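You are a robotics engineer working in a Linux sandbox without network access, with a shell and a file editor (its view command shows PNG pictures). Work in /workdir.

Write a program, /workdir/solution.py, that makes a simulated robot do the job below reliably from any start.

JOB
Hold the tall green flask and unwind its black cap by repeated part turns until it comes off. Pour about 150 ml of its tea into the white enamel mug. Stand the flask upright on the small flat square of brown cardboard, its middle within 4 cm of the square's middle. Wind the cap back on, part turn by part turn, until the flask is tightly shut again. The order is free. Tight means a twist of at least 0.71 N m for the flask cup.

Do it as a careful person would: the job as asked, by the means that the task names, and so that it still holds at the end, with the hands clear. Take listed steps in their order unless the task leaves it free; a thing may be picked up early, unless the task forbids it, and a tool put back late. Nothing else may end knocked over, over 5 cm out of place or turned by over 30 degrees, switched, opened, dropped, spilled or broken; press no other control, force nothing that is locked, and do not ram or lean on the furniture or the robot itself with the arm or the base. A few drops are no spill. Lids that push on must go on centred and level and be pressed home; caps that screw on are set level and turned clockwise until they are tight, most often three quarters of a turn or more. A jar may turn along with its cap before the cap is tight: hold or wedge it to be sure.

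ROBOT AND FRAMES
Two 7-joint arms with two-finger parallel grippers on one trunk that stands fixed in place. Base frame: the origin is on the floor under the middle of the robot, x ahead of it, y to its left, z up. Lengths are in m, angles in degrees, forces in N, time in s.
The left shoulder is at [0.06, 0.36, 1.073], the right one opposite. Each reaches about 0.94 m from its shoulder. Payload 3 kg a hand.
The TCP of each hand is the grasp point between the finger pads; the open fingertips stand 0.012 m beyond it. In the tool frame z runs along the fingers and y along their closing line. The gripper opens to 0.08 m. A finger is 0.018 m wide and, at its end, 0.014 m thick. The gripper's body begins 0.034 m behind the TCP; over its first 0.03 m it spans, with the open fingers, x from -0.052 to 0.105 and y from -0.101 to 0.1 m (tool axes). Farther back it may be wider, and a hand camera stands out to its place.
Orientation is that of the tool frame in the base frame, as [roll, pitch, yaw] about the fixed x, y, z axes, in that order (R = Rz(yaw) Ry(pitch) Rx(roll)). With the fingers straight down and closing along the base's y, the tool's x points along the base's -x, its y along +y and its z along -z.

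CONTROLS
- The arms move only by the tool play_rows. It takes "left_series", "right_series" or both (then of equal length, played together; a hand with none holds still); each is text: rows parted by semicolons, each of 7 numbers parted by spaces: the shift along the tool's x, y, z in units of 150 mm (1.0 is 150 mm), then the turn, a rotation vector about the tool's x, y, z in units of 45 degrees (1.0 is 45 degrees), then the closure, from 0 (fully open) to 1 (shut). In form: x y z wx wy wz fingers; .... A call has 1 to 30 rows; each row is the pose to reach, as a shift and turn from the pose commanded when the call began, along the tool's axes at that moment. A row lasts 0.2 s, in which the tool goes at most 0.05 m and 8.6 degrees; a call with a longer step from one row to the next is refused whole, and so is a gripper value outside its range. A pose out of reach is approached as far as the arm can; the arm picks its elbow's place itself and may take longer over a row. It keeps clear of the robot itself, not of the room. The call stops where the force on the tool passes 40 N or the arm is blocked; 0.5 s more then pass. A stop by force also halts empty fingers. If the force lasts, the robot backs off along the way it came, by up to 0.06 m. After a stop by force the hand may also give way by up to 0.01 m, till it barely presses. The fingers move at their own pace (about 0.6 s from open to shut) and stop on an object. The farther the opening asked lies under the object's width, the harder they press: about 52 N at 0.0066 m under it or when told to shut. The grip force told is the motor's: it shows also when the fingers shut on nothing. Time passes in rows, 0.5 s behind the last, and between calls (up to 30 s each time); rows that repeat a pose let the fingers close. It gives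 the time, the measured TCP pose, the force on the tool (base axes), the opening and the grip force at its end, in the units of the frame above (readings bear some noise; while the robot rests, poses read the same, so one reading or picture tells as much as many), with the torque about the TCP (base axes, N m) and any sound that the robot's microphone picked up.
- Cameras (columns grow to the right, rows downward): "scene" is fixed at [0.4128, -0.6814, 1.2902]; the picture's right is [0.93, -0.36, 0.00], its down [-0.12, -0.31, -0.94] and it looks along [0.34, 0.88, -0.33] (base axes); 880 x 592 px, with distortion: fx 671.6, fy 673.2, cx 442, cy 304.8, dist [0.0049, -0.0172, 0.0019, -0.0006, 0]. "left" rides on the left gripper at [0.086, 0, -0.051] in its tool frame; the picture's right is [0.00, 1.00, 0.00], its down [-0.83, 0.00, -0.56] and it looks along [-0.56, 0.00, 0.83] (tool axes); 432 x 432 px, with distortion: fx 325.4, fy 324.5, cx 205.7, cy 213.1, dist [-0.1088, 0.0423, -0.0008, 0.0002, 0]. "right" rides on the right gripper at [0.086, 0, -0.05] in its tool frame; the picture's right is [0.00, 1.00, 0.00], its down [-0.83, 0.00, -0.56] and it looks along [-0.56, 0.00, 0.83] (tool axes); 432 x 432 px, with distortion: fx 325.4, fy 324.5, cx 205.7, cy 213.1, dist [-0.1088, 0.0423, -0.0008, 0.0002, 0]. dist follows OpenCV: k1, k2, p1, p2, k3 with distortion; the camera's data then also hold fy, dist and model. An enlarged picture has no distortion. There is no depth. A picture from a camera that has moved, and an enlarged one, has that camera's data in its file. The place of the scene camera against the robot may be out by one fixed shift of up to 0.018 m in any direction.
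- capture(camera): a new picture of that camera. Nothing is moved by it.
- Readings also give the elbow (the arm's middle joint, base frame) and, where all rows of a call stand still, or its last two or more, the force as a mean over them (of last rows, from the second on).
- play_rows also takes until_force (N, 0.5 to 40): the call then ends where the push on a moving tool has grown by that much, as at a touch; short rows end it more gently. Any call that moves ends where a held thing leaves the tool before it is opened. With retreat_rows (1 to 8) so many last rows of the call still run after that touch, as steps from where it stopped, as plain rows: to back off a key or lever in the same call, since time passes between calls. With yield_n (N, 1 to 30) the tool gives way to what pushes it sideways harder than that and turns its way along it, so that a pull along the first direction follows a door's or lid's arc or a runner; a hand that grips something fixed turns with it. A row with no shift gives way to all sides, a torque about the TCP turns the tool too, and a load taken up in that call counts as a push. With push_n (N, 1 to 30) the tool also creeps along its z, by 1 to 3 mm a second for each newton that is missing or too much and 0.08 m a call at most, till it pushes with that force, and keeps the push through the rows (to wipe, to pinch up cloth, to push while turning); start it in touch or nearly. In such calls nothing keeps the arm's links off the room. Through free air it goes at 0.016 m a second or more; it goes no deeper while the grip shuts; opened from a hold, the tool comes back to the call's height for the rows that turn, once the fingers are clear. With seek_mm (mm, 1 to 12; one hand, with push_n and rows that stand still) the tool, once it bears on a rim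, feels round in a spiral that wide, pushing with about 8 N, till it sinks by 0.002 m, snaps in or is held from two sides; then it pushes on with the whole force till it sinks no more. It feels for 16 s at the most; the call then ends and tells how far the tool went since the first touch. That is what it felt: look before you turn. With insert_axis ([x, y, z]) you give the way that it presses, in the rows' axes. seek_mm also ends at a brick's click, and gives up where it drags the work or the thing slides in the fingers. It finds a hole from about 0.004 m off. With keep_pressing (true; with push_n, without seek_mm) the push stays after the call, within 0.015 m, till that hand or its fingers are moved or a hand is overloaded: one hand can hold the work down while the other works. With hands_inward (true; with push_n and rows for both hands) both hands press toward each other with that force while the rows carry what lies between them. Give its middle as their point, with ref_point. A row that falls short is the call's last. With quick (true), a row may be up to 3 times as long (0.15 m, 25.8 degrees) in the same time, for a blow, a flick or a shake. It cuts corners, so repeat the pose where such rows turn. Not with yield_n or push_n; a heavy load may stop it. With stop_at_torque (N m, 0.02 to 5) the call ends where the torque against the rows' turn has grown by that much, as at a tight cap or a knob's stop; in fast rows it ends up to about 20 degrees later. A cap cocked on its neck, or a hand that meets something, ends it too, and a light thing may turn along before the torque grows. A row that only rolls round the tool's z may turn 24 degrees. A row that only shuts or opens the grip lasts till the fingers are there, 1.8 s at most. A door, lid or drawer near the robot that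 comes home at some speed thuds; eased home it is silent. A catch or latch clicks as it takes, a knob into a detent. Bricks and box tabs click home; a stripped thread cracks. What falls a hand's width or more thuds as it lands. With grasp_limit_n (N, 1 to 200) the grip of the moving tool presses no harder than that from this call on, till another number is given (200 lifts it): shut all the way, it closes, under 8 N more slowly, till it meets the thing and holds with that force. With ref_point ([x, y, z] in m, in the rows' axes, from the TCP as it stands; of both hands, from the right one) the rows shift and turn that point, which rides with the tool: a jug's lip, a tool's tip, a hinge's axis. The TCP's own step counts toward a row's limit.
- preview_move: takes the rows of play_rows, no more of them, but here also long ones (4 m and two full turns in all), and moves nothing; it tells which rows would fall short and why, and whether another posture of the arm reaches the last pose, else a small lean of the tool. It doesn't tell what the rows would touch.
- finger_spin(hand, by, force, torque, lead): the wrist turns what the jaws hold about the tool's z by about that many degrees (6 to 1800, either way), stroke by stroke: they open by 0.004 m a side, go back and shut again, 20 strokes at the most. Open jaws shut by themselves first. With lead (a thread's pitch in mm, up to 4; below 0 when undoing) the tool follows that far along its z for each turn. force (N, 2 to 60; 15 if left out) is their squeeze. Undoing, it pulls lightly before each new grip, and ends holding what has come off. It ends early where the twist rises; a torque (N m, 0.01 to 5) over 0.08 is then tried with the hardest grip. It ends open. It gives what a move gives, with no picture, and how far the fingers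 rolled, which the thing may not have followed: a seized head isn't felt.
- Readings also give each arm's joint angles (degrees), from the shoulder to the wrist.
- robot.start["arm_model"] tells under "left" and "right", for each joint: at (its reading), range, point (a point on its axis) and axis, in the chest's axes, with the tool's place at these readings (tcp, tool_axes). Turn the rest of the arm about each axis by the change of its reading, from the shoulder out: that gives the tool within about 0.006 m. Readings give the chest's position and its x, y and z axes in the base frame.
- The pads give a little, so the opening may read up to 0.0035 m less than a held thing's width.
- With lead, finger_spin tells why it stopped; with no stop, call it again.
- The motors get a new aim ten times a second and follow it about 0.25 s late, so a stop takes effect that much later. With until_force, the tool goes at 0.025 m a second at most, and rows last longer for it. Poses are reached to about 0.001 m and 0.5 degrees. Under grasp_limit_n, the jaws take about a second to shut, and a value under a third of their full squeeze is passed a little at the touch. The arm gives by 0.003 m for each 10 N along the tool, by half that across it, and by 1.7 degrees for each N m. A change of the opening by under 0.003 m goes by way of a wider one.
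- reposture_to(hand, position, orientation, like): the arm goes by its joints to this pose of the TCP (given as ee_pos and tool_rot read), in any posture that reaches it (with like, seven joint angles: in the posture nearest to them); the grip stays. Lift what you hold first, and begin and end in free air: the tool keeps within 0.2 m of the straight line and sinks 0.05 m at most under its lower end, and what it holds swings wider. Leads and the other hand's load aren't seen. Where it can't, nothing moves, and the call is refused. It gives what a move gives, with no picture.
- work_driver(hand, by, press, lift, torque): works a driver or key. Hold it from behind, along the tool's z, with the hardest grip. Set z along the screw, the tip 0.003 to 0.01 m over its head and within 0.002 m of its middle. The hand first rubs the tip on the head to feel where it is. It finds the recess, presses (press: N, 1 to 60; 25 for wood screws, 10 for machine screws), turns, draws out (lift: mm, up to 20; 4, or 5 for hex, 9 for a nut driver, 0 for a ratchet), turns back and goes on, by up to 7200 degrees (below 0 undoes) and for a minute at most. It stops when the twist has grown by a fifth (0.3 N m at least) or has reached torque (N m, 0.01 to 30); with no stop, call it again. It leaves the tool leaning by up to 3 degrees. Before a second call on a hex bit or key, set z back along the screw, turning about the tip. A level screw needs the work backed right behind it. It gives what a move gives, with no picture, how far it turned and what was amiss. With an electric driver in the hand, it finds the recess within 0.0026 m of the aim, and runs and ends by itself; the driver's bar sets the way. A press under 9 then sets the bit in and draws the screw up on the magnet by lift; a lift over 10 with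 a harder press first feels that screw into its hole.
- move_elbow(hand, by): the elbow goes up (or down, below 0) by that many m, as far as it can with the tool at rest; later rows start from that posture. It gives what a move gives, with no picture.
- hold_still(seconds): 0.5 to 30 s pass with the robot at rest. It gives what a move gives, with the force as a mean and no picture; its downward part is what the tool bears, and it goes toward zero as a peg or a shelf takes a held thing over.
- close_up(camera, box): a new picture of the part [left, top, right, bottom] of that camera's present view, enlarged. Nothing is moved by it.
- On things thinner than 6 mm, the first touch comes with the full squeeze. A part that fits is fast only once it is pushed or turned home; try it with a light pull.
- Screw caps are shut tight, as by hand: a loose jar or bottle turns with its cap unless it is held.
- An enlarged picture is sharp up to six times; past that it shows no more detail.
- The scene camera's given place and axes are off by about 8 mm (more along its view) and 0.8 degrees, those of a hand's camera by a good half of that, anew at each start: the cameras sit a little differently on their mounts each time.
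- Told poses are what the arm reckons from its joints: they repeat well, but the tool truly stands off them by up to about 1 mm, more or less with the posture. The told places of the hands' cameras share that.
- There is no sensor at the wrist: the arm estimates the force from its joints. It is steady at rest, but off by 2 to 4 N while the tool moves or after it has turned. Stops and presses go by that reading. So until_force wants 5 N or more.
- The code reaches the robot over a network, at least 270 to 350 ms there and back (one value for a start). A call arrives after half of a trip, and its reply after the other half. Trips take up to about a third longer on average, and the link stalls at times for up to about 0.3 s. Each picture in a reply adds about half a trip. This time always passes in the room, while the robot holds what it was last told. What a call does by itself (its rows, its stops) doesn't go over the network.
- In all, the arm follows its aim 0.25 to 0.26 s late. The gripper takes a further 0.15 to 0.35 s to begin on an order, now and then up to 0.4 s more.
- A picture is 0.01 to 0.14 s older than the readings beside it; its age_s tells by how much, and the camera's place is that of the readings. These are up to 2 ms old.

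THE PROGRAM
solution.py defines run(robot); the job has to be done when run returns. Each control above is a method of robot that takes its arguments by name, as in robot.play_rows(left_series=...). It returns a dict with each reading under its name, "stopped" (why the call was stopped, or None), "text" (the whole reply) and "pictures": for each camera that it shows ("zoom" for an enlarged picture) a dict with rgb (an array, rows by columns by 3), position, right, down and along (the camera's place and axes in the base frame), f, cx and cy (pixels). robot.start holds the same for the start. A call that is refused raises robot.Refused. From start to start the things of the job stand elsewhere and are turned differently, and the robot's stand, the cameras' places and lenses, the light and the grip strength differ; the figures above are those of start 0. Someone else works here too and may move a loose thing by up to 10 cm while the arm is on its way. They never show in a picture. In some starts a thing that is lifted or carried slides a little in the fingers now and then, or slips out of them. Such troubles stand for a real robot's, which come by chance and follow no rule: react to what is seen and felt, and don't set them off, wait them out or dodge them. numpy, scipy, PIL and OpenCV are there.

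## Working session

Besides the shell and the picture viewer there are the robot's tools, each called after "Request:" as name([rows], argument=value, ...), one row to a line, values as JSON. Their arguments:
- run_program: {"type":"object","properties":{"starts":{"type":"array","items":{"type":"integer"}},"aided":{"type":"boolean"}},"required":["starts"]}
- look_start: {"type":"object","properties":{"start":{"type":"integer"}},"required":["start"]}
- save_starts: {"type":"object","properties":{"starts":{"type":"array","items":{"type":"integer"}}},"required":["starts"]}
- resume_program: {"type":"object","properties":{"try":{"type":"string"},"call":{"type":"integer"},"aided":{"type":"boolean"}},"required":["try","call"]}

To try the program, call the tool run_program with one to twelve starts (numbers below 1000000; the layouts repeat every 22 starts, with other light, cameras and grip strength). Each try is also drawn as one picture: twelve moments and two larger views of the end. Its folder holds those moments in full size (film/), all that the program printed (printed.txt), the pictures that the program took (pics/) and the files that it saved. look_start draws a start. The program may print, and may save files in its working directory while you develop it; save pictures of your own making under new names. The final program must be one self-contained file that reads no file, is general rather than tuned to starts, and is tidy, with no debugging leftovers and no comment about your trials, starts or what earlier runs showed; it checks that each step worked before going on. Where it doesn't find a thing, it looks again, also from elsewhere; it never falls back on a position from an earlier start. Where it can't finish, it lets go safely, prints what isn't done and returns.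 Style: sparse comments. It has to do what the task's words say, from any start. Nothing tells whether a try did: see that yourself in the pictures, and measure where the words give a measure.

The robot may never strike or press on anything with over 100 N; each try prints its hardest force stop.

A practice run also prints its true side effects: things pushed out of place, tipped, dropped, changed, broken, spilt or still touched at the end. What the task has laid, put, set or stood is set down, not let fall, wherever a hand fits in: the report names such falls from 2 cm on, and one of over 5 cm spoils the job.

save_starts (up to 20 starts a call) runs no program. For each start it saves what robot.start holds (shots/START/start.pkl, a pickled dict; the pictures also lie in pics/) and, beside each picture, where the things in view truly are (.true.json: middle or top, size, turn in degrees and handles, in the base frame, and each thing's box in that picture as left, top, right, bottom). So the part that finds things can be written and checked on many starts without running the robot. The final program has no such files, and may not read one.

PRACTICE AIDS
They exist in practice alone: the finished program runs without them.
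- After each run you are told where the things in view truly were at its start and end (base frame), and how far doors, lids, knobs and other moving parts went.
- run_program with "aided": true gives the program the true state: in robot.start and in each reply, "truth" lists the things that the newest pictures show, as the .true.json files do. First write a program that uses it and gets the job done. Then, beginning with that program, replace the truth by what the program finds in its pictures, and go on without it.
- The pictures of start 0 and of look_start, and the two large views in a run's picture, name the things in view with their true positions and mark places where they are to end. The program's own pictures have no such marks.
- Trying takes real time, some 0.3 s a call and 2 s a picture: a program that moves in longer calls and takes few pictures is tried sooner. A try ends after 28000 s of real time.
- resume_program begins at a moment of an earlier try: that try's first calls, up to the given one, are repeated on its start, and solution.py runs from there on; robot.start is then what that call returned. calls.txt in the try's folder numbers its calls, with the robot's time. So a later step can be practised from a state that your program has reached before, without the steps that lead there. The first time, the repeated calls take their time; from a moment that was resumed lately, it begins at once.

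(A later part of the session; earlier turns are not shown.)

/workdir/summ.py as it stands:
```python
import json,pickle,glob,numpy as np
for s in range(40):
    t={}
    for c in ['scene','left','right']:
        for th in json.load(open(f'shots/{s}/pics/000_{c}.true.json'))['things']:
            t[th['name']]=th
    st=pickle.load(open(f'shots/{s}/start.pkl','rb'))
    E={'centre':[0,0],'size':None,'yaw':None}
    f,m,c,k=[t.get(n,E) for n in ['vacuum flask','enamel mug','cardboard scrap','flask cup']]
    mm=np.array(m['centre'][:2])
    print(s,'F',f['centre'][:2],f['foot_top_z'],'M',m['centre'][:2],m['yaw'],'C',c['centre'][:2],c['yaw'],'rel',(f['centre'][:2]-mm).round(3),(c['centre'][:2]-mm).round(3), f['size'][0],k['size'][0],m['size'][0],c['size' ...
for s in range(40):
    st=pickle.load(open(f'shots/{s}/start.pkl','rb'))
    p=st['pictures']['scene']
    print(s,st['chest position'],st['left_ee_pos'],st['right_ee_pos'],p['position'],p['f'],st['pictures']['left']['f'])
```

View /workdir/pics/m1.png

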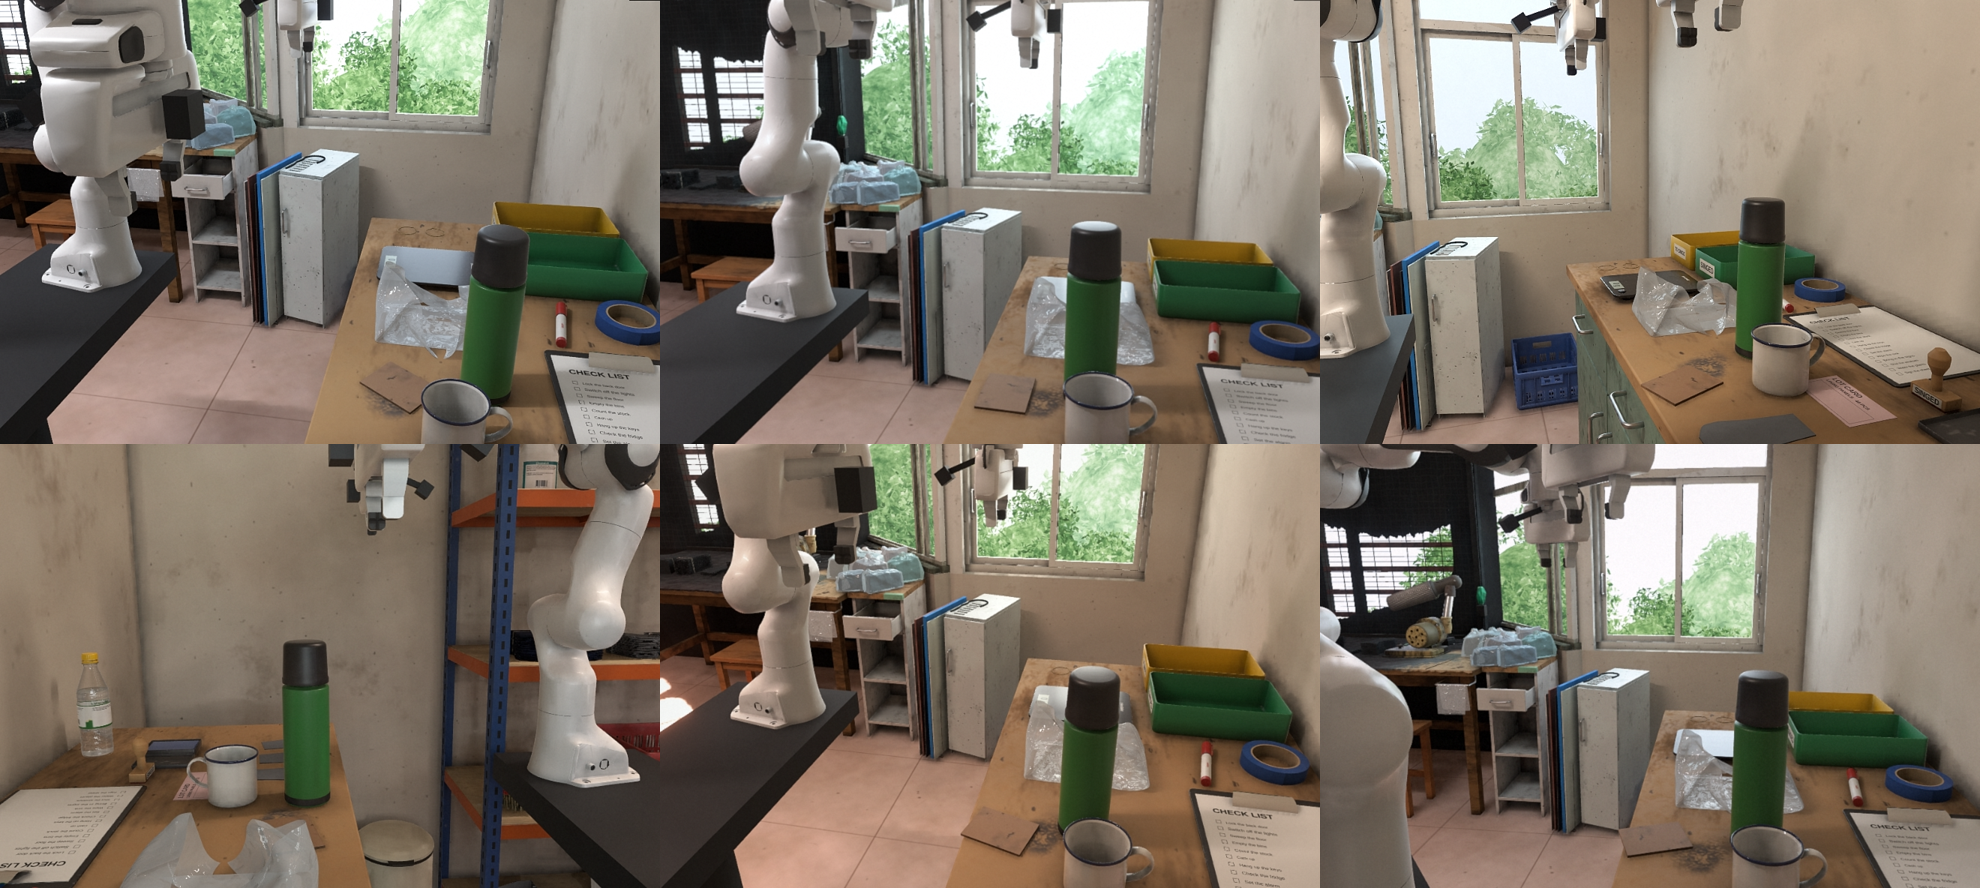

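```bash
cd /workdir && sed -i "s/'size':None/'size':[0,0,0]/" summ.py && python3 summ.py; python3 -c "
from PIL import Image
for k in range(2):
    W=Image.new('RGB',(4*432,3*432))
    for i in range(6):
        s=k*6+i
        W.paste(Image.open(f'shots/{s}/pics/000_right.png'),((i%2)*864,(i//2)*432))
        W.paste(Image.open(f'shots/{s}/pics/000_left.png'),((i%2)*864+432,(i//2)*432))
    W.save(f'pics/h{k}.png')
"
```

```text
0 F [0.843, 0.012] [0.8, 1.053] M [0.863, -0.085] 0.0 C [0.708, -0.076] -62.0 rel [-0.02   0.097] [-0.155  0.009] 0.076 0.074 0.118 [0.1, 0.075, 0.004]
1 F [0.633, -0.114] [0.8, 1.053] M [0.813, -0.135] 0.0 C [0.858, -0.018] 8.0 rel [-0.18   0.021] [0.045 0.117] 0.076 0.074 0.118 [0.1, 0.075, 0.004]
2 F [0.837, -0.026] [0.8, 1.053] M [0.813, -0.135] 0.0 C [0.665, -0.103] 130.0 rel [0.024 0.109] [-0.148  0.032] 0.076 0.074 0.118 [0.1, 0.075, 0.004]
3 F [0.854, 0.015] [0.8, 1.053] M [0.863, -0.135] 0.0 C [0.695, -0.079] 151.0 rel [-0.009  0.15 ] [-0.168  0.056] 0.076 0.074 0.118 [0.1, 0.075, 0.004]
4 F [0.775, -0.006] [0.8, 1.053] M [0.763, -0.135] 0.0 C [0.596, -0.115] 151.0 rel [0.012 0.129] [-0.167  0.02 ] 0.076 0.074 0.118 [0.1, 0.075, 0.004]
5 F [0.749, -0.032] [0.8, 1.053] M [0.763, -0.185] 0.0 C [0.624, -0.145] 42.0 rel [-0.014  0.153] [-0.139  0.04 ] 0.076 0.074 0.118 [0.1, 0.075, 0.004]
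6 F [0.9, -0.005] [0.8, 1.053] M [0.863, -0.135] 0.0 C [0.771, -0.019] 145.0 rel [0.037 0.13 ] [-0.092  0.116] 0.076 0 0.118 [0.1, 0.075, 0.004]
7 F [0.735, -0.023] [0.8, 1.053] M [0.763, -0.135] 0.0 C [0.612, -0.034] 88.0 rel [-0.028  0.112] [-0.151  0.101] 0.076 0.074 0.118 [0.1, 0.075, 0.004]
8 F [0.774, -0.071] [0.8, 1.053] M [0.763, -0.185] 0.0 C [0.608, -0.143] 23.0 rel [0.011 0.114] [-0.155  0.042] 0.076 0.074 0.118 [0.1, 0.075, 0.004]
9 F [0.623, -0.123] [0.8, 1.053] M [0.763, -0.135] 0.0 C [0.649, 0.0] 103.0 rel [-0.14   0.012] [-0.114  0.135] 0.076 0.074 0.118 [0.1, 0.075, 0.004]
10 F [0.779, -0.022] [0.8, 1.053] M [0.813, -0.135] 0.0 C [0.654, -0.049] -16.0 rel [-0.034  0.113] [-0.159  0.086] 0.076 0.074 0.118 [0.1, 0.075, 0.004]
11 F [0.557, -0.5] [0.8, 1.053] M [0.48, -0.599] -45.0 C [0.448, -0.393] 156.0 rel [0.077 0.099] [-0.032  0.206] 0.076 0.074 0.118 [0.1, 0.075, 0.004]
12 F [0.729, -0.058] [0.8, 1.053] M [0.763, -0.185] 0.0 C [0.591, -0.118] -116.0 rel [-0.034  0.127] [-0.172  0.067] 0.076 0.074 0.118 [0.1, 0.075, 0.004]
13 F [0.812, 0.014] [0.8, 1.053] M [0.813, -0.135] 0.0 C [0.652, -0.106] -2.0 rel [-0.001  0.149] [-0.161  0.029] 0.076 0.074 0.118 [0.1, 0.075, 0.004]
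14 F [0.777, -0.134] [0.8, 1.053] M [0.763, -0.235] 0.0 C [0.628, -0.139] -139.0 rel [0.014 0.101] [-0.135  0.096] 0.076 0.074 0.118 [0.1, 0.075, 0.004]
15 F [0.765, -0.033] [0.8, 1.053] M [0.763, -0.185] 0.0 C [0.645, -0.177] 85.0 rel [0.002 0.152] [-0.118  0.008] 0.076 0.074 0.118 [0.1, 0.075, 0.004]
16 F [0.881, -0.02] [0.8, 1.053] M [0.813, -0.135] 0.0 C [0.711, -0.002] 74.0 rel [0.068 0.115] [-0.102  0.133] 0.076 0.074 0.118 [0.1, 0.075, 0.004]
17 F [0.661, -0.12] [0.8, 1.053] M [0.813, -0.135] 0.0 C [0.87, 0.007] 171.0 rel [-0.152  0.015] [0.057 0.142] 0.076 0.074 0.118 [0.1, 0.075, 0.004]
18 F [0.646, -0.049] [0.8, 1.053] M [0.763, -0.185] 0.0 C [0.604, -0.191] -99.0 rel [-0.117  0.136] [-0.159 -0.006] 0.076 0.074 0.118 [0.1, 0.075, 0.004]
19 F [0.608, -0.135] [0.8, 1.053] M [0.763, -0.135] 0.0 C [0.695, 0.013] -166.0 rel [-0.155  0.   ] [-0.068  0.148] 0.076 0.074 0.118 [0.1, 0.075, 0.004]
20 F [0.574, -0.466] [0.8, 1.053] M [0.515, -0.564] -45.0 C [0.45, -0.411] 144.0 rel [0.059 0.098] [-0.065  0.153] 0.076 0.074 0.118 [0.1, 0.075, 0.004]
21 F [0.742, -0.028] [0.8, 1.053] M [0.813, -0.185] 0.0 C [0.646, -0.115] -9.0 rel [-0.071  0.157] [-0.167  0.07 ] 0.076 0.074 0.118 [0.1, 0.075, 0.004]
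22 F [0.843, 0.012] [0.8, 1.053] M [0.863, -0.085] 0.0 C [0.708, -0.076] -62.0 rel [-0.02   0.097] [-0.155  0.009] 0.076 0.074 0.118 [0.1, 0.075, 0.004]
23 F [0.633, -0.114] [0.8, 1.053] M [0.813, -0.135] 0.0 C [0.858, -0.018] 8.0 rel [-0.18   0.021] [0.045 0.117] 0.076 0.074 0.118 [0.1, 0.075, 0.004]
24 F [0.837, -0.026] [0.8, 1.053] M [0.813, -0.135] 0.0 C [0.665, -0.103] 130.0 rel [0.024 0.109] [-0.148  0.032] 0.076 0.074 0.118 [0.1, 0.075, 0.004]
25 F [0.854, 0.015] [0.8, 1.053] M [0.863, -0.135] 0.0 C [0.695, -0.079] 151.0 rel [-0.009  0.15 ] [-0.168  0.056] 0.076 0.074 0.118 [0.1, 0.075, 0.004]
26 F [0.775, -0.006] [0.8, 1.053] M [0.763, -0.135] 0.0 C [0.596, -0.115] 151.0 rel [0.012 0.129] [-0.167  0.02 ] 0.076 0.074 0.118 [0.1, 0.075, 0.004]
27 F [0.749, -0.032] [0.8, 1.053] M [0.763, -0.185] 0.0 C [0.624, -0.145] 42.0 rel [-0.014  0.153] [-0.139  0.04 ] 0.076 0.074 0.118 [0.1, 0.075, 0.004]
28 F [0.9, -0.005] [0.8, 1.053] M [0.863, -0.135] 0.0 C [0.771, -0.019] 145.0 rel [0.037 0.13 ] [-0.092  0.116] 0.076 0 0.118 [0.1, 0.075, 0.004]
29 F [0.735, -0.023] [0.8, 1.053] M [0.763, -0.135] 0.0 C [0.612, -0.034] 88.0 rel [-0.028  0.112] [-0.151  0.101] 0.076 0.074 0.118 [0.1, 0.075, 0.004]
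30 F [0.774, -0.071] [0.8, 1.053] M [0.763, -0.185] 0.0 C [0.608, -0.143] 23.0 rel [0.011 0.114] [-0.155  0.042] 0.076 0.074 0.118 [0.1, 0.075, 0.004]
31 F [0.623, -0.123] [0.8, 1.053] M [0.763, -0.135] 0.0 C [0.649, 0.0] 103.0 rel [-0.14   0.012] [-0.114  0.135] 0.076 0.074 0.118 [0.1, 0.075, 0.004]
32 F [0.779, -0.022] [0.8, 1.053] M [0.813, -0.135] 0.0 C [0.654, -0.049] -16.0 rel [-0.034  0.113] [-0.159  0.086] 0.076 0.074 0.118 [0.1, 0.075, 0.004]
33 F [0.557, -0.5] [0.8, 1.053] M [0.48, -0.599] -45.0 C [0.448, -0.393] 156.0 rel [0.077 0.099] [-0.032  0.206] 0.076 0.074 0.118 [0.1, 0.075, 0.004]
34 F [0.729, -0.058] [0.8, 1.053] M [0.763, -0.185] 0.0 C [0.591, -0.118] -116.0 rel [-0.034  0.127] [-0.172  0.067] 0.076 0.074 0.118 [0.1, 0.075, 0.004]
35 F [0.812, 0.014] [0.8, 1.053] M [0.813, -0.135] 0.0 C [0.652, -0.106] -2.0 rel [-0.001  0.149] [-0.161  0.029] 0.076 0.074 0.118 [0.1, 0.075, 0.004]
36 F [0.777, -0.134] [0.8, 1.053] M [0.763, -0.235] 0.0 C [0.628, -0.139] -139.0 rel [0.014 0.101] [-0.135  0.096] 0.076 0.074 0.118 [0.1, 0.075, 0.004]
37 F [0.765, -0.033] [0.8, 1.053] M [0.763, -0.185] 0.0 C [0.645, -0.177] 85.0 rel [0.002 0.152] [-0.118  0.008] 0.076 0.074 0.118 [0.1, 0.075, 0.004]
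38 F [0.881, -0.02] [0.8, 1.053] M [0.813, -0.135] 0.0 C [0.711, -0.002] 74.0 rel [0.068 0.115] [-0.102  0.133] 0.076 0.074 0.118 [0.1, 0.075, 0.004]
39 F [0.661, -0.12] [0.8, 1.053] M [0.813, -0.135] 0.0 C [0.87, 0.007] 171.0 rel [-0.152  0.015] [0.057 0.142] 0.076 0.074 0.118 [0.1, 0.075, 0.004]
0 [0.0001, -0.0001, 1.0729] [0.5601, 0.2145, 1.2295] [0.5762, -0.2634, 1.2492] [ 0.4128 -0.6814  1.2902] 671.6 325.4
1 [-0.0001, 0.0, 1.0732] [0.5045, 0.16, 1.2592] [0.5197, -0.254, 1.218] [0.348  0.6735 1.1827] 802.0 325.4
2 [0.0001, -0.0, 1.073] [0.614, 0.1976, 1.2422] [0.4703, -0.2466, 1.2599] [ 0.7635 -0.7354  1.3321] 690.1 325.4
3 [-0.0, -0.0, 1.0729] [0.6517, 0.2209, 1.2313] [0.5321, -0.1965, 1.2824] [ 0.424  -0.6865  1.2313] 654.5 325.4
4 [-0.0001, -0.0001, 1.0731] [0.5828, 0.1602, 1.2361] [0.5812, -0.3019, 1.2878] [0.2563 0.9397 1.3358] 807.6 325.4
5 [-0.0001, -0.0001, 1.0728] [0.565, 0.1678, 1.2619] [0.6253, -0.3098, 1.1936] [ 0.7719 -0.7719  1.2187] 654.9 325.4
6 [0.0001, 0.0001, 1.0731] [0.5629, 0.2707, 1.2755] [0.5448, -0.2913, 1.2093] [ 0.8026 -0.7578  1.3829] 761.2 325.4
7 [0.0001, -0.0, 1.0729] [0.6088, 0.2074, 1.2916] [0.5121, -0.3216, 1.29] [ 0.744  -0.7987  1.2629] 764.0 325.4
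8 [-0.0001, 0.0001, 1.0731] [0.5091, 0.1437, 1.288] [0.5459, -0.3474, 1.2689] [ 0.3437 -0.8205  1.1794] 690.5 325.4
9 [0.0, 0.0001, 1.0731] [0.5461, 0.1779, 1.2214] [0.4856, -0.3028, 1.2597] [0.6248 0.6877 1.1627] 683.8 325.4
10 [-0.0, -0.0002, 1.0731] [0.5916, 0.25, 1.2366] [0.5187, -0.2419, 1.2525] [ 0.7699 -0.6806  1.3552] 698.0 325.4
11 [0.0001, 0.0001, 1.0729] [0.4827, -0.0473, 1.2197] [0.3544, -0.388, 1.2778] [ 0.0081 -0.9338  1.2126] 661.5 325.4
12 [-0.0, -0.0, 1.0731] [0.5627, 0.2099, 1.2148] [0.559, -0.4102, 1.2652] [ 0.9372 -0.782   1.2699] 749.7 325.4
13 [-0.0002, 0.0, 1.0729] [0.637, 0.2593, 1.2665] [0.6313, -0.2867, 1.22] [0.1709 0.5456 1.2964] 807.6 325.4
14 [0.0001, 0.0, 1.0729] [0.4815, 0.0569, 1.2796] [0.5388, -0.3559, 1.2157] [ 0.7572 -0.8611  1.2387] 724.4 325.4
15 [0.0001, -0.0001, 1.0731] [0.5574, 0.1804, 1.2488] [0.5024, -0.3175, 1.2034] [ 0.777  -0.7266  1.3529] 643.3 325.4
16 [-0.0001, -0.0, 1.0731] [0.6111, 0.1966, 1.1956] [0.6245, -0.2696, 1.2689] [0.9945 0.6037 1.2936] 673.3 325.4
17 [-0.0, -0.0, 1.073] [0.5744, 0.1304, 1.2569] [0.6124, -0.3271, 1.2724] [0.9771 0.6205 1.2602] 622.0 325.4
18 [-0.0001, -0.0001, 1.073] [0.5315, 0.1454, 1.1922] [0.4637, -0.2619, 1.1938] [ 0.9212 -0.6919  1.2235] 627.0 325.4
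19 [-0.0001, 0.0001, 1.0728] [0.4753, 0.097, 1.2343] [0.5251, -0.3094, 1.2406] [0.2024 0.886  1.3716] 807.6 325.4
20 [0.0001, -0.0001, 1.0729] [0.4834, -0.0313, 1.1895] [0.3983, -0.4671, 1.215] [ 0.1033 -0.9306  1.2714] 656.9 325.4
21 [0.0001, 0.0, 1.0729] [0.4998, 0.1893, 1.285] [0.5114, -0.2498, 1.234] [ 1.0506 -0.6472  1.2452] 672.8 325.4
22 [0.0, 0.0, 1.0731] [0.495, 0.1935, 1.1857] [0.6055, -0.308, 1.263] [ 1.093  -0.6483  1.3267] 754.4 325.4
23 [-0.0001, 0.0, 1.0729] [0.6115, 0.1584, 1.2144] [0.5317, -0.3817, 1.2919] [0.9733 0.6129 1.2111] 632.5 325.4
24 [0.0, -0.0, 1.0731] [0.5194, 0.2191, 1.2654] [0.574, -0.2552, 1.2523] [ 0.4853 -0.711   1.3319] 656.5 325.4
25 [0.0001, -0.0, 1.0729] [0.5942, 0.2621, 1.2155] [0.549, -0.2049, 1.2312] [ 0.8335 -0.6786  1.2332] 632.3 325.4
26 [-0.0, 0.0, 1.0731] [0.488, 0.2064, 1.1915] [0.4778, -0.2283, 1.2716] [ 0.6294 -0.7287  1.2633] 636.2 325.4
27 [-0.0, 0.0001, 1.073] [0.4693, 0.1231, 1.288] [0.4953, -0.2615, 1.2706] [ 0.685  -0.7995  1.2104] 660.8 325.4
28 [-0.0002, -0.0002, 1.0732] [0.509, 0.1879, 1.2478] [0.4894, -0.1976, 1.2514] [ 1.0428 -0.6849  1.2682] 711.6 325.4
29 [0.0, 0.0, 1.0728] [0.5865, 0.2157, 1.2625] [0.5016, -0.2298, 1.1965] [ 0.8615 -0.6728  1.1683] 649.3 325.4
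30 [-0.0, 0.0, 1.073] [0.5459, 0.1973, 1.196] [0.5688, -0.2854, 1.2379] [ 0.7759 -0.6997  1.3227] 650.9 325.4
31 [0.0002, -0.0, 1.073] [0.6387, 0.1884, 1.2005] [0.4307, -0.3119, 1.2661] [0.4828 0.6603 1.3542] 719.7 325.4
32 [0.0001, -0.0001, 1.0728] [0.5612, 0.1785, 1.1979] [0.5954, -0.2982, 1.2543] [ 0.9184 -0.6986  1.289 ] 710.2 325.4
33 [0.0, 0.0001, 1.0729] [0.485, -0.0078, 1.2169] [0.338, -0.4439, 1.2102] [-0.112  -0.8192  1.24  ] 695.2 325.4
34 [0.0002, 0.0, 1.0732] [0.6537, 0.1514, 1.2021] [0.5625, -0.2694, 1.1966] [ 0.0698 -0.5638  1.1569] 707.9 325.4
35 [0.0, -0.0001, 1.073] [0.5623, 0.1902, 1.1993] [0.4975, -0.2047, 1.208] [ 0.799  -0.7036  1.192 ] 636.8 325.4
36 [0.0, 0.0001, 1.073] [0.5328, 0.1322, 1.245] [0.4752, -0.358, 1.2777] [0.3718 0.5974 1.2689] 779.4 325.4
37 [0.0002, -0.0001, 1.0729] [0.5002, 0.1861, 1.1842] [0.5089, -0.238, 1.2278] [ 0.7505 -0.7239  1.2677] 597.1 325.4
38 [-0.0, -0.0001, 1.073] [0.5904, 0.2517, 1.2755] [0.5619, -0.2457, 1.2015] [ 0.9885 -0.6646  1.3056] 714.1 325.4
39 [-0.0, 0.0001, 1.073] [0.5417, 0.1527, 1.1916] [0.5742, -0.3114, 1.1997] [1.0318 0.6075 1.2538] 615.5 325.4
```

View /workdir/pics/h0.png

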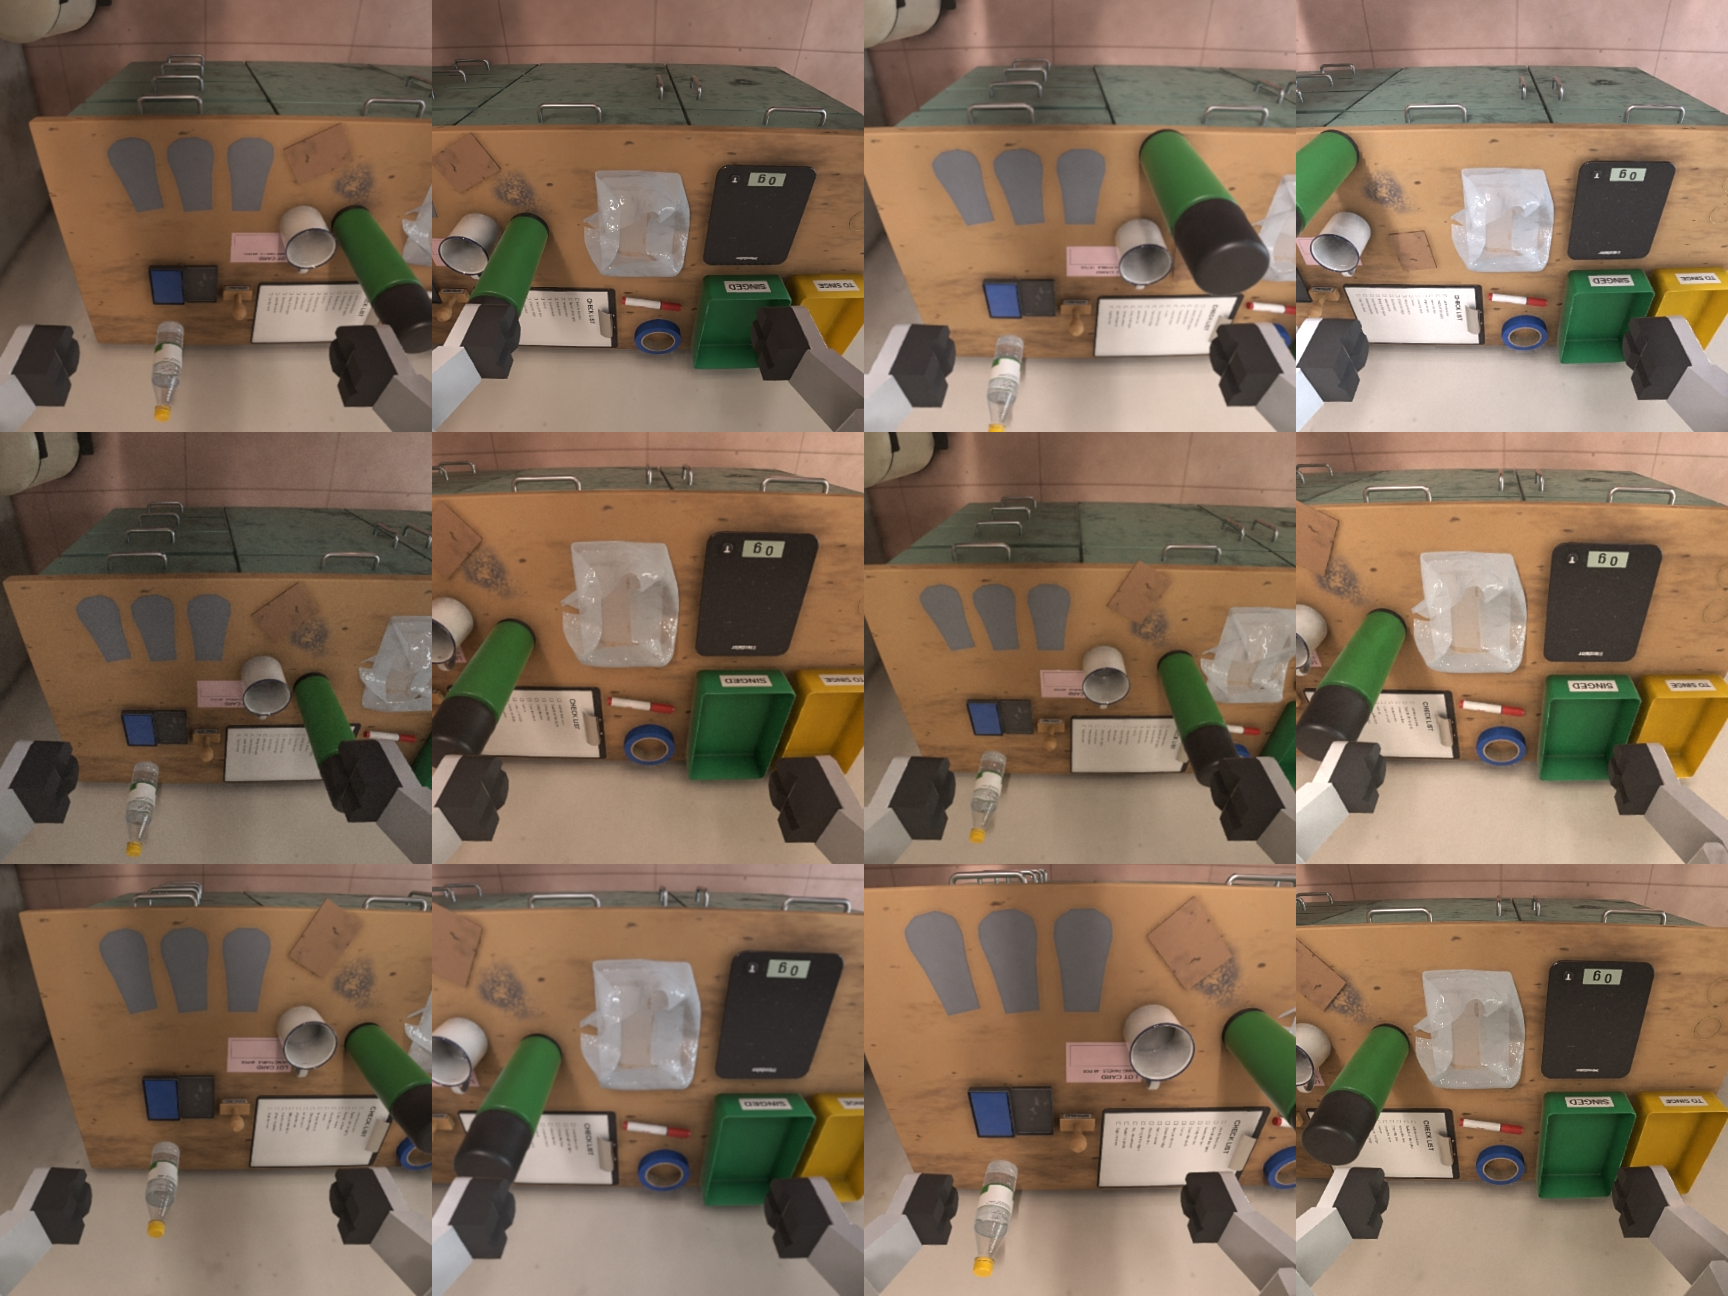

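```bash
cd /workdir && python3 -c "
import json
seen={}
for s in range(40):
    t={}
    for c in ['scene','left','right']:
        for th in json.load(open(f'shots/{s}/pics/000_{c}.true.json'))['things']:
            t[th['name']]=th
    for n,th in t.items():
        if seen.get(n,0)<(3 if 'bag' in n else 1):
            seen[n]=seen.get(n,0)+1; print(s,t['enamel mug']['centre'],{k:v for k,v in th.items() if k!='box'})
from PIL import Image
W=Image.new('RGB',(642+864,2*432))
for i,s in enumerate([11,20]):
    W.paste(Image.open(f'shots/{s}/pics/000_scene.png').resize((642,432)),(0,i*432))
    W.paste(Image.open(f'shots/{s}/pics/000_right.png'),(642,i*432))
    W.paste(Image.open(f'shots/{s}/pics/000_left.png'),(642+432,i*432))
W.save('pics/r45.png')
"
```

```text
0 [0.863, -0.085, 0.841] {'name': 'vacuum flask', 'centre': [0.843, 0.012, 0.926], 'size': [0.076, 0.076, 0.253], 'yaw': -85.0, 'tilt': 0, 'foot_top_z': [0.8, 1.053]}
0 [0.863, -0.085, 0.841] {'name': 'enamel mug', 'centre': [0.863, -0.085, 0.841], 'size': [0.118, 0.086, 0.08], 'yaw': 0.0, 'tilt': 1, 'foot_top_z': [0.8, 0.881], 'handles': [[0.919, -0.085, 0.852]]}
0 [0.863, -0.085, 0.841] {'name': 'cardboard scrap', 'centre': [0.708, -0.076, 0.802], 'size': [0.1, 0.075, 0.004], 'yaw': -62.0, 'tilt': 0, 'foot_top_z': [0.8, 0.804]}
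0 [0.863, -0.085, 0.841] {'name': 'flask cup', 'centre': [0.843, 0.012, 1.032], 'size': [0.074, 0.072, 0.066], 'yaw': -85.0, 'tilt': 0, 'foot_top_z': [0.999, 1.065]}
2 [0.813, -0.135, 0.841] {'name': 'kitchen scale tare button', 'centre': [0.674, 0.325, 0.819], 'handles': [[0.674, 0.325, 0.821]], 'moves': 'slides', 'axis': [0.0, 0.0, -1.0], 'now': -0.0, 'shut_open': [0.0, 0.002]}
2 [0.813, -0.135, 0.841] {'name': 'open plastic bag', 'centre': [0.777, 0.167, 0.824], 'corners': [[0.889, 0.235, 0.802], [0.671, 0.235, 0.805], [0.67, 0.095, 0.802], [0.888, 0.096, 0.811]], 'top_z': 0.91}
3 [0.863, -0.135, 0.841] {'name': 'open plastic bag', 'centre': [0.827, 0.167, 0.824], 'corners': [[0.939, 0.235, 0.802], [0.721, 0.235, 0.805], [0.72, 0.095, 0.802], [0.938, 0.096, 0.811]], 'top_z': 0.91}
4 [0.763, -0.135, 0.841] {'name': 'open plastic bag', 'centre': [0.727, 0.167, 0.824], 'corners': [[0.839, 0.235, 0.802], [0.621, 0.235, 0.805], [0.62, 0.095, 0.802], [0.838, 0.096, 0.811]], 'top_z': 0.91}
5 [0.763, -0.185, 0.841] {'name': 'grey tongue panel', 'centre': [0.65, -0.48, 0.801], 'corners': [[0.713, -0.44, 0.801], [0.585, -0.46, 0.801], [0.599, -0.525, 0.801], [0.724, -0.491, 0.801]], 'top_z': 0.801, 'own_corners': [[0.724, -0.491, 0.801], [0.713, -0.44, 0.801], [0.585, -0.46, 0.801], [0.599, -0.525, 0.801]], 'lies_open': 1.0}
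5 [0.763, -0.185, 0.841] {'name': 'lot card', 'centre': [0.81, -0.25, 0.8], 'size': [0.127, 0.076, 0.001], 'yaw': -90.0, 'tilt': 0, 'foot_top_z': [0.8, 0.801]}
12 [0.763, -0.185, 0.841] {'name': 'kitchen scale', 'centre': [0.71, 0.33, 0.809], 'size': [0.17, 0.22, 0.018], 'yaw': -90.0, 'tilt': 0, 'foot_top_z': [0.8, 0.818]}
```

View /workdir/pics/r45.png

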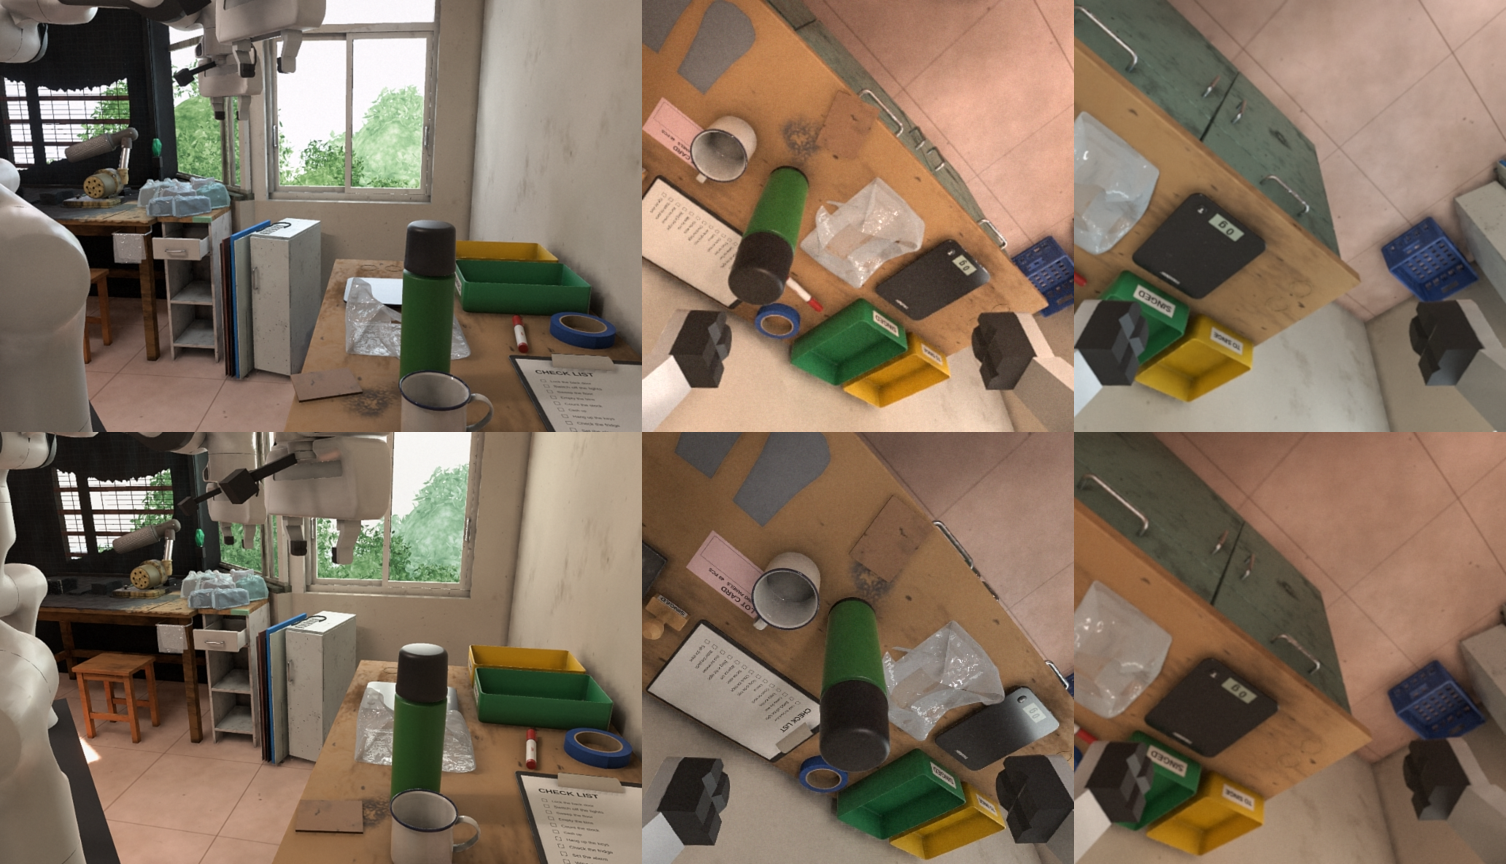

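```bash
mkdir -p /workdir/dev && cd /workdir/dev && cat > kin.py <<'E'
import numpy as np
from scipy.spatial.transform import Rotation as Rot

def skew(a): return np.array([[0,-a[2],a[1]],[a[2],0,-a[0]],[-a[1],a[0],0]])
class Kin:
    def __init__(s,m,chest):
        s.at=np.radians(m['at']); s.lo,s.hi=np.radians(m['range']).T
        s.pt=np.array(m['point'])+chest; s.ax=np.array(m['axis']); s.ax/=np.linalg.norm(s.ax,axis=1)[:,None]
        s.tcp=np.array(m['tcp'])+chest; s.R=Rot.from_matrix(np.array(m['tool_axes']).T).as_matrix()
        s.K=[skew(a) for a in s.ax]; s.K2=[k@k for k in s.K]
    def fk(s,q):
        R=np.eye(3);t=np.zeros(3);P=[];A=[]
        for i in range(7):
            P.append(R@s.pt[i]+t);A.append(R@s.ax[i])
            d=q[i]-s.at[i]; r=np.eye(3)+np.sin(d)*s.K[i]+(1-np.cos(d))*s.K2[i]
            t=t+R@(s.pt[i]-r@s.pt[i]);R=R@r
        return R@s.tcp+t,R@s.R,np.array(P),np.array(A)
    def ik(s,p,R,q,n=80):
        q=q.copy()
        for _ in range(n):
            c,C,P,A=s.fk(q)
            e=np.r_[p-c,0.3*Rot.from_matrix(R@C.T).as_rotvec()]
            if np.linalg.norm(e)<2e-4: return q,0
            J=np.vstack([np.cross(A,c-P).T,0.3*A.T])
            d=J.T@np.linalg.solve(J@J.T+1e-4*np.eye(6),e)
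            d*=min(1,0.3/np.abs(d).max())
            q=np.clip(q+d,s.lo+0.03,s.hi-0.03)
        return q,np.linalg.norm(e)
def side(yaw,roll=0):
    z=np.array([np.cos(yaw),np.sin(yaw),0]);x=np.array([0,0,1.]);R=np.c_[x,np.cross(z,x),z]
    return R@Rot.from_rotvec([0,0,roll]).as_matrix()
if __name__=='__main__':
    import pickle
    np.set_printoptions(precision=4,suppress=True,linewidth=160)
    s0=pickle.load(open('../shots/0/start.pkl','rb'))
    for h in ['left','right']:
        k=Kin(s0['arm_model'][h],np.array(s0['chest position']))
        for n in [1,11,20]:
            s=pickle.load(open(f'../shots/{n}/start.pkl','rb'))
            p,R,_,_=k.fk(np.radians(s[h+'_joint angles']))
            print(h,s[h+'_joint angles'],p,s[h+'_ee_pos'],Rot.from_matrix(R).as_euler('xyz',degrees=True),s[h+'_tool_rot'])
        s=pickle.load(open(f'../shots/11/start.pkl','rb'))
        print(s['arm_model'][h]['tool_axes'])
        p,R,P,A=k.fk(np.zeros(7));print(p,R,P,A,sep='\n')
E
python3 kin.py
```

```text
left [15.7, -12.5, 7.4, 104.7, 1.6, 87.8, 22.9] [0.5047 0.16   1.2589] [0.5045, 0.16, 1.2592] [ 179.9607   -0.1006 -179.9617] [-180.0, 0.0, 180.0]
left [37.4, 4.9, 6.9, 90.6, -0.6, 84.5, 44.4] [ 0.483  -0.0475  1.2193] [0.4827, -0.0473, 1.2197] [-179.9861    0.025  -179.9322] [-180.0, 0.0, 180.0]
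left [40.5, 2.5, 2.2, 98.0, 0.0, 79.5, 42.8] [ 0.4841 -0.0311  1.1891] [0.4834, -0.0313, 1.1895] [-179.9326   -0.0709 -179.897 ] [-179.9, 0.0, -180.0]
[[-1.0, -0.0002, -0.0004], [-0.0002, 1.0, -0.0002], [0.0004, -0.0002, -1.0]]
[-0.0279  0.3599  1.9799]
[[ 1.      0.0001  0.0001]
 [-0.0001  1.      0.0001]
 [-0.0001 -0.0001  1.    ]]
[[ 0.0601  0.3599  1.0729]
 [ 0.0601  0.3599  1.0729]
 [ 0.0601  0.3599  1.3889]
 [ 0.1426  0.3599  1.3889]
 [ 0.0601  0.3599  1.7729]
 [ 0.0601  0.3599  1.7729]
 [-0.0279  0.3599  1.8799]]
[[ 0.      0.     -1.    ]
 [-0.      1.      0.    ]
 [ 0.     -0.     -1.    ]
 [-0.      1.      0.    ]
 [-0.0001  0.     -1.    ]
 [ 0.0001  1.      0.    ]
 [-0.0001 -0.0001 -1.    ]]
right [6.6, -16.2, 5.5, 114.5, 1.5, 81.6, 11.7] [ 0.5197 -0.2542  1.2181] [0.5197, -0.254, 1.218] [-179.9619    0.044   179.9687] [180.0, 0.0, 179.9]
right [2.2, -44.8, -4.5, 127.5, -3.1, 97.3, -1.3] [ 0.3542 -0.3882  1.2778] [0.3544, -0.388, 1.2778] [179.9009  -0.0948 179.9206] [179.9, -0.1, 179.9]
right [-12.0, -37.0, -4.1, 132.1, -2.5, 84.8, -15.0] [ 0.3978 -0.4676  1.2154] [0.3983, -0.4671, 1.215] [-179.9706    0.0302  179.9539] [180.0, 0.0, -179.9]
[[-1.0, 0.0017, 0.0013], [0.0017, 1.0, 0.0014], [-0.0013, 0.0014, -1.0]]
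[-0.028  -0.3601  1.9799]
[[ 1. -0. -0.]
 [ 0.  1. -0.]
 [ 0.  0.  1.]]
[[ 0.0601 -0.3601  1.0729]
 [ 0.0601 -0.3601  1.0729]
 [ 0.0601 -0.3601  1.3889]
 [ 0.1426 -0.3601  1.3889]
 [ 0.0601 -0.3601  1.7729]
 [ 0.0601 -0.3601  1.7729]
 [-0.0279 -0.3601  1.8799]]
[[ 0.      0.      1.    ]
 [-0.0001  1.      0.    ]
 [-0.     -0.      1.    ]
 [-0.      1.      0.    ]
 [-0.0001 -0.      1.    ]
 [-0.      1.      0.    ]
 [-0.     -0.      1.    ]]
```

```bash
cd /workdir/dev && cat > expl.py <<'E'
from kin import *
import pickle
np.set_printoptions(precision=2,suppress=True,linewidth=200)
s0=pickle.load(open('../shots/0/start.pkl','rb'))
k=Kin(s0['arm_model']['right'],np.array(s0['chest position']))
rng=np.random.default_rng(0)
for p,yaws in [((0.9,0,0.95),[10,25,40,55]),((0.62,-0.12,0.95),[0,25,50,75]),((0.45,-0.4,0.95),[-30,0,30,60])]:
  for yaw in yaws:
    sols=[]
    for i in range(40):
        q0=np.radians([0,20,0,100,0,60,0])+rng.uniform(-1,1,7)*np.radians([70,50,90,50,160,80,120])
        q,e=k.ik(np.array(p),side(np.radians(yaw)),np.clip(q0,k.lo,k.hi))
        if e==0:
            P=k.fk(q)[2]
            if P[3][2]>1.0: sols.append((np.degrees(np.minimum(q-k.lo,k.hi-q).min()),np.degrees(q).round(),P[3],P[4]))
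    sols.sort(key=lambda s:-s[0])
    print(p,yaw,len(sols))
    for s in sols[:3]: print('    ',round(s[0]),*s[1:])
E
python3 expl.py
```

```text
(0.9, 0, 0.95) 10 17
     27 [  37.   70.  -28.   46. -137.   22.  -14.] [ 0.34 -0.2   1.11] [ 0.7  -0.06  1.04]
     26 [  40.   73.  -37.   45. -132.   20.  -10.] [ 0.34 -0.19  1.1 ] [ 0.7  -0.05  1.04]
     22 [  32.   68.  -17.   48. -142.   25.  -18.] [ 0.35 -0.21  1.12] [ 0.7  -0.06  1.03]
(0.9, 0, 0.95) 25 5
     11 [ -2.  85.  66.  41. 153.  16. -41.] [ 0.38 -0.3   1.07] [ 0.74 -0.14  1.02]
     5 [  1.  78.  51.  44. 159.  19. -30.] [ 0.38 -0.29  1.09] [ 0.73 -0.13  1.03]
     5 [  1.  78.  51.  44. 159.  19. -30.] [ 0.38 -0.29  1.09] [ 0.73 -0.13  1.03]
(0.9, 0, 0.95) 40 18
     29 [  9.  70.  27.  47. 129.  24.  22.] [ 0.37 -0.27  1.11] [ 0.72 -0.11  1.03]
     28 [ 14.  68.  16.  49. 136.  28.  26.] [ 0.37 -0.26  1.12] [ 0.72 -0.1   1.03]
     28 [  8.  71.  30.  47. 127.  23.  21.] [ 0.37 -0.27  1.11] [ 0.72 -0.11  1.03]
(0.9, 0, 0.95) 55 15
     30 [ 19.  69.   0.  48. 122.  44.  49.] [ 0.37 -0.25  1.11] [ 0.73 -0.13  1.01]
     30 [ 21.  69.  -4.  48. 125.  45.  50.] [ 0.37 -0.25  1.11] [ 0.73 -0.13  1.01]
     30 [ 19.  69.   1.  47. 121.  44.  49.] [ 0.37 -0.26  1.11] [ 0.73 -0.13  1.01]
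(0.62, -0.12, 0.95) 0 14
     29 [ -79.  -50.  111.  131. -135.   41.   17.] [ 0.09 -0.09  1.25] [ 0.41 -0.09  1.03]
     27 [ -90.  -34.  123.  133. -137.   53.    5.] [ 0.13 -0.15  1.31] [ 0.41 -0.11  1.04]
     26 [ -91.  -33.  124.  134. -138.   53.    4.] [ 0.13 -0.15  1.31] [ 0.41 -0.11  1.04]
(0.62, -0.12, 0.95) 25 1
     2 [-59.  68.  73. 136. 162.  53. -55.] [ 0.28 -0.58  1.17] [ 0.46 -0.27  1.  ]
(0.62, -0.12, 0.95) 50 22
     36 [ 123.  -57. -108.  129.  128.   35.  -17.] [ 0.28 -0.55  1.22] [ 0.51 -0.3   1.03]
     34 [-48.  40.  62. 132. 130.  48.  -5.] [ 0.27 -0.48  1.29] [ 0.49 -0.28  1.04]
     32 [-41.  33.  55. 133. 132.  53.  -0.] [ 0.26 -0.45  1.31] [ 0.49 -0.28  1.04]
(0.62, -0.12, 0.95) 75 27
     50 [-45.  42.  56. 124.  90.  52.  23.] [ 0.28 -0.49  1.28] [ 0.53 -0.31  1.03]
     50 [-40.  38.  50. 124.  94.  57.  24.] [ 0.28 -0.46  1.29] [ 0.53 -0.31  1.03]
     50 [-32.  33.  41. 124.  98.  63.  24.] [ 0.28 -0.43  1.3 ] [ 0.53 -0.31  1.03]
(0.45, -0.4, 0.95) -30 6
     11 [ 119.   78.  -79.  163. -127.   20.   43.] [-0.02 -0.05  1.12] [ 0.3  -0.24  1.01]
     8 [ -62.  -63.   97.  166. -123.   32.   29.] [ 0.   -0.07  1.21] [ 0.29 -0.26  1.03]
     5 [ -63.  -41.   91.  169. -123.   51.   14.] [ 0.04 -0.14  1.31] [ 0.28 -0.28  1.04]
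(0.45, -0.4, 0.95) 0 0
(0.45, -0.4, 0.95) 30 24
     11 [ 49. -86. -97. 163.  99.   7. -14.] [-0.09 -0.65  1.09] [ 0.28 -0.52  1.04]
     9 [ 51. -60. -95. 165. 101.  30.  -6.] [-0.05 -0.63  1.22] [ 0.28 -0.51  1.04]
     9 [ 51. -55. -94. 165. 102.  34.  -5.] [-0.04 -0.62  1.25] [ 0.27 -0.51  1.04]
(0.45, -0.4, 0.95) 60 28
     22 [ 23.  19. -60. 152.  89. 107.  17.] [ 0.22 -0.37  1.36] [ 0.32 -0.57  1.03]
     22 [ 21.  18. -59. 152.  89. 107.  17.] [ 0.22 -0.38  1.36] [ 0.32 -0.57  1.03]
     22 [ 29.  24. -66. 152.  92. 112.  17.] [ 0.23 -0.35  1.35] [ 0.32 -0.57  1.03]
```

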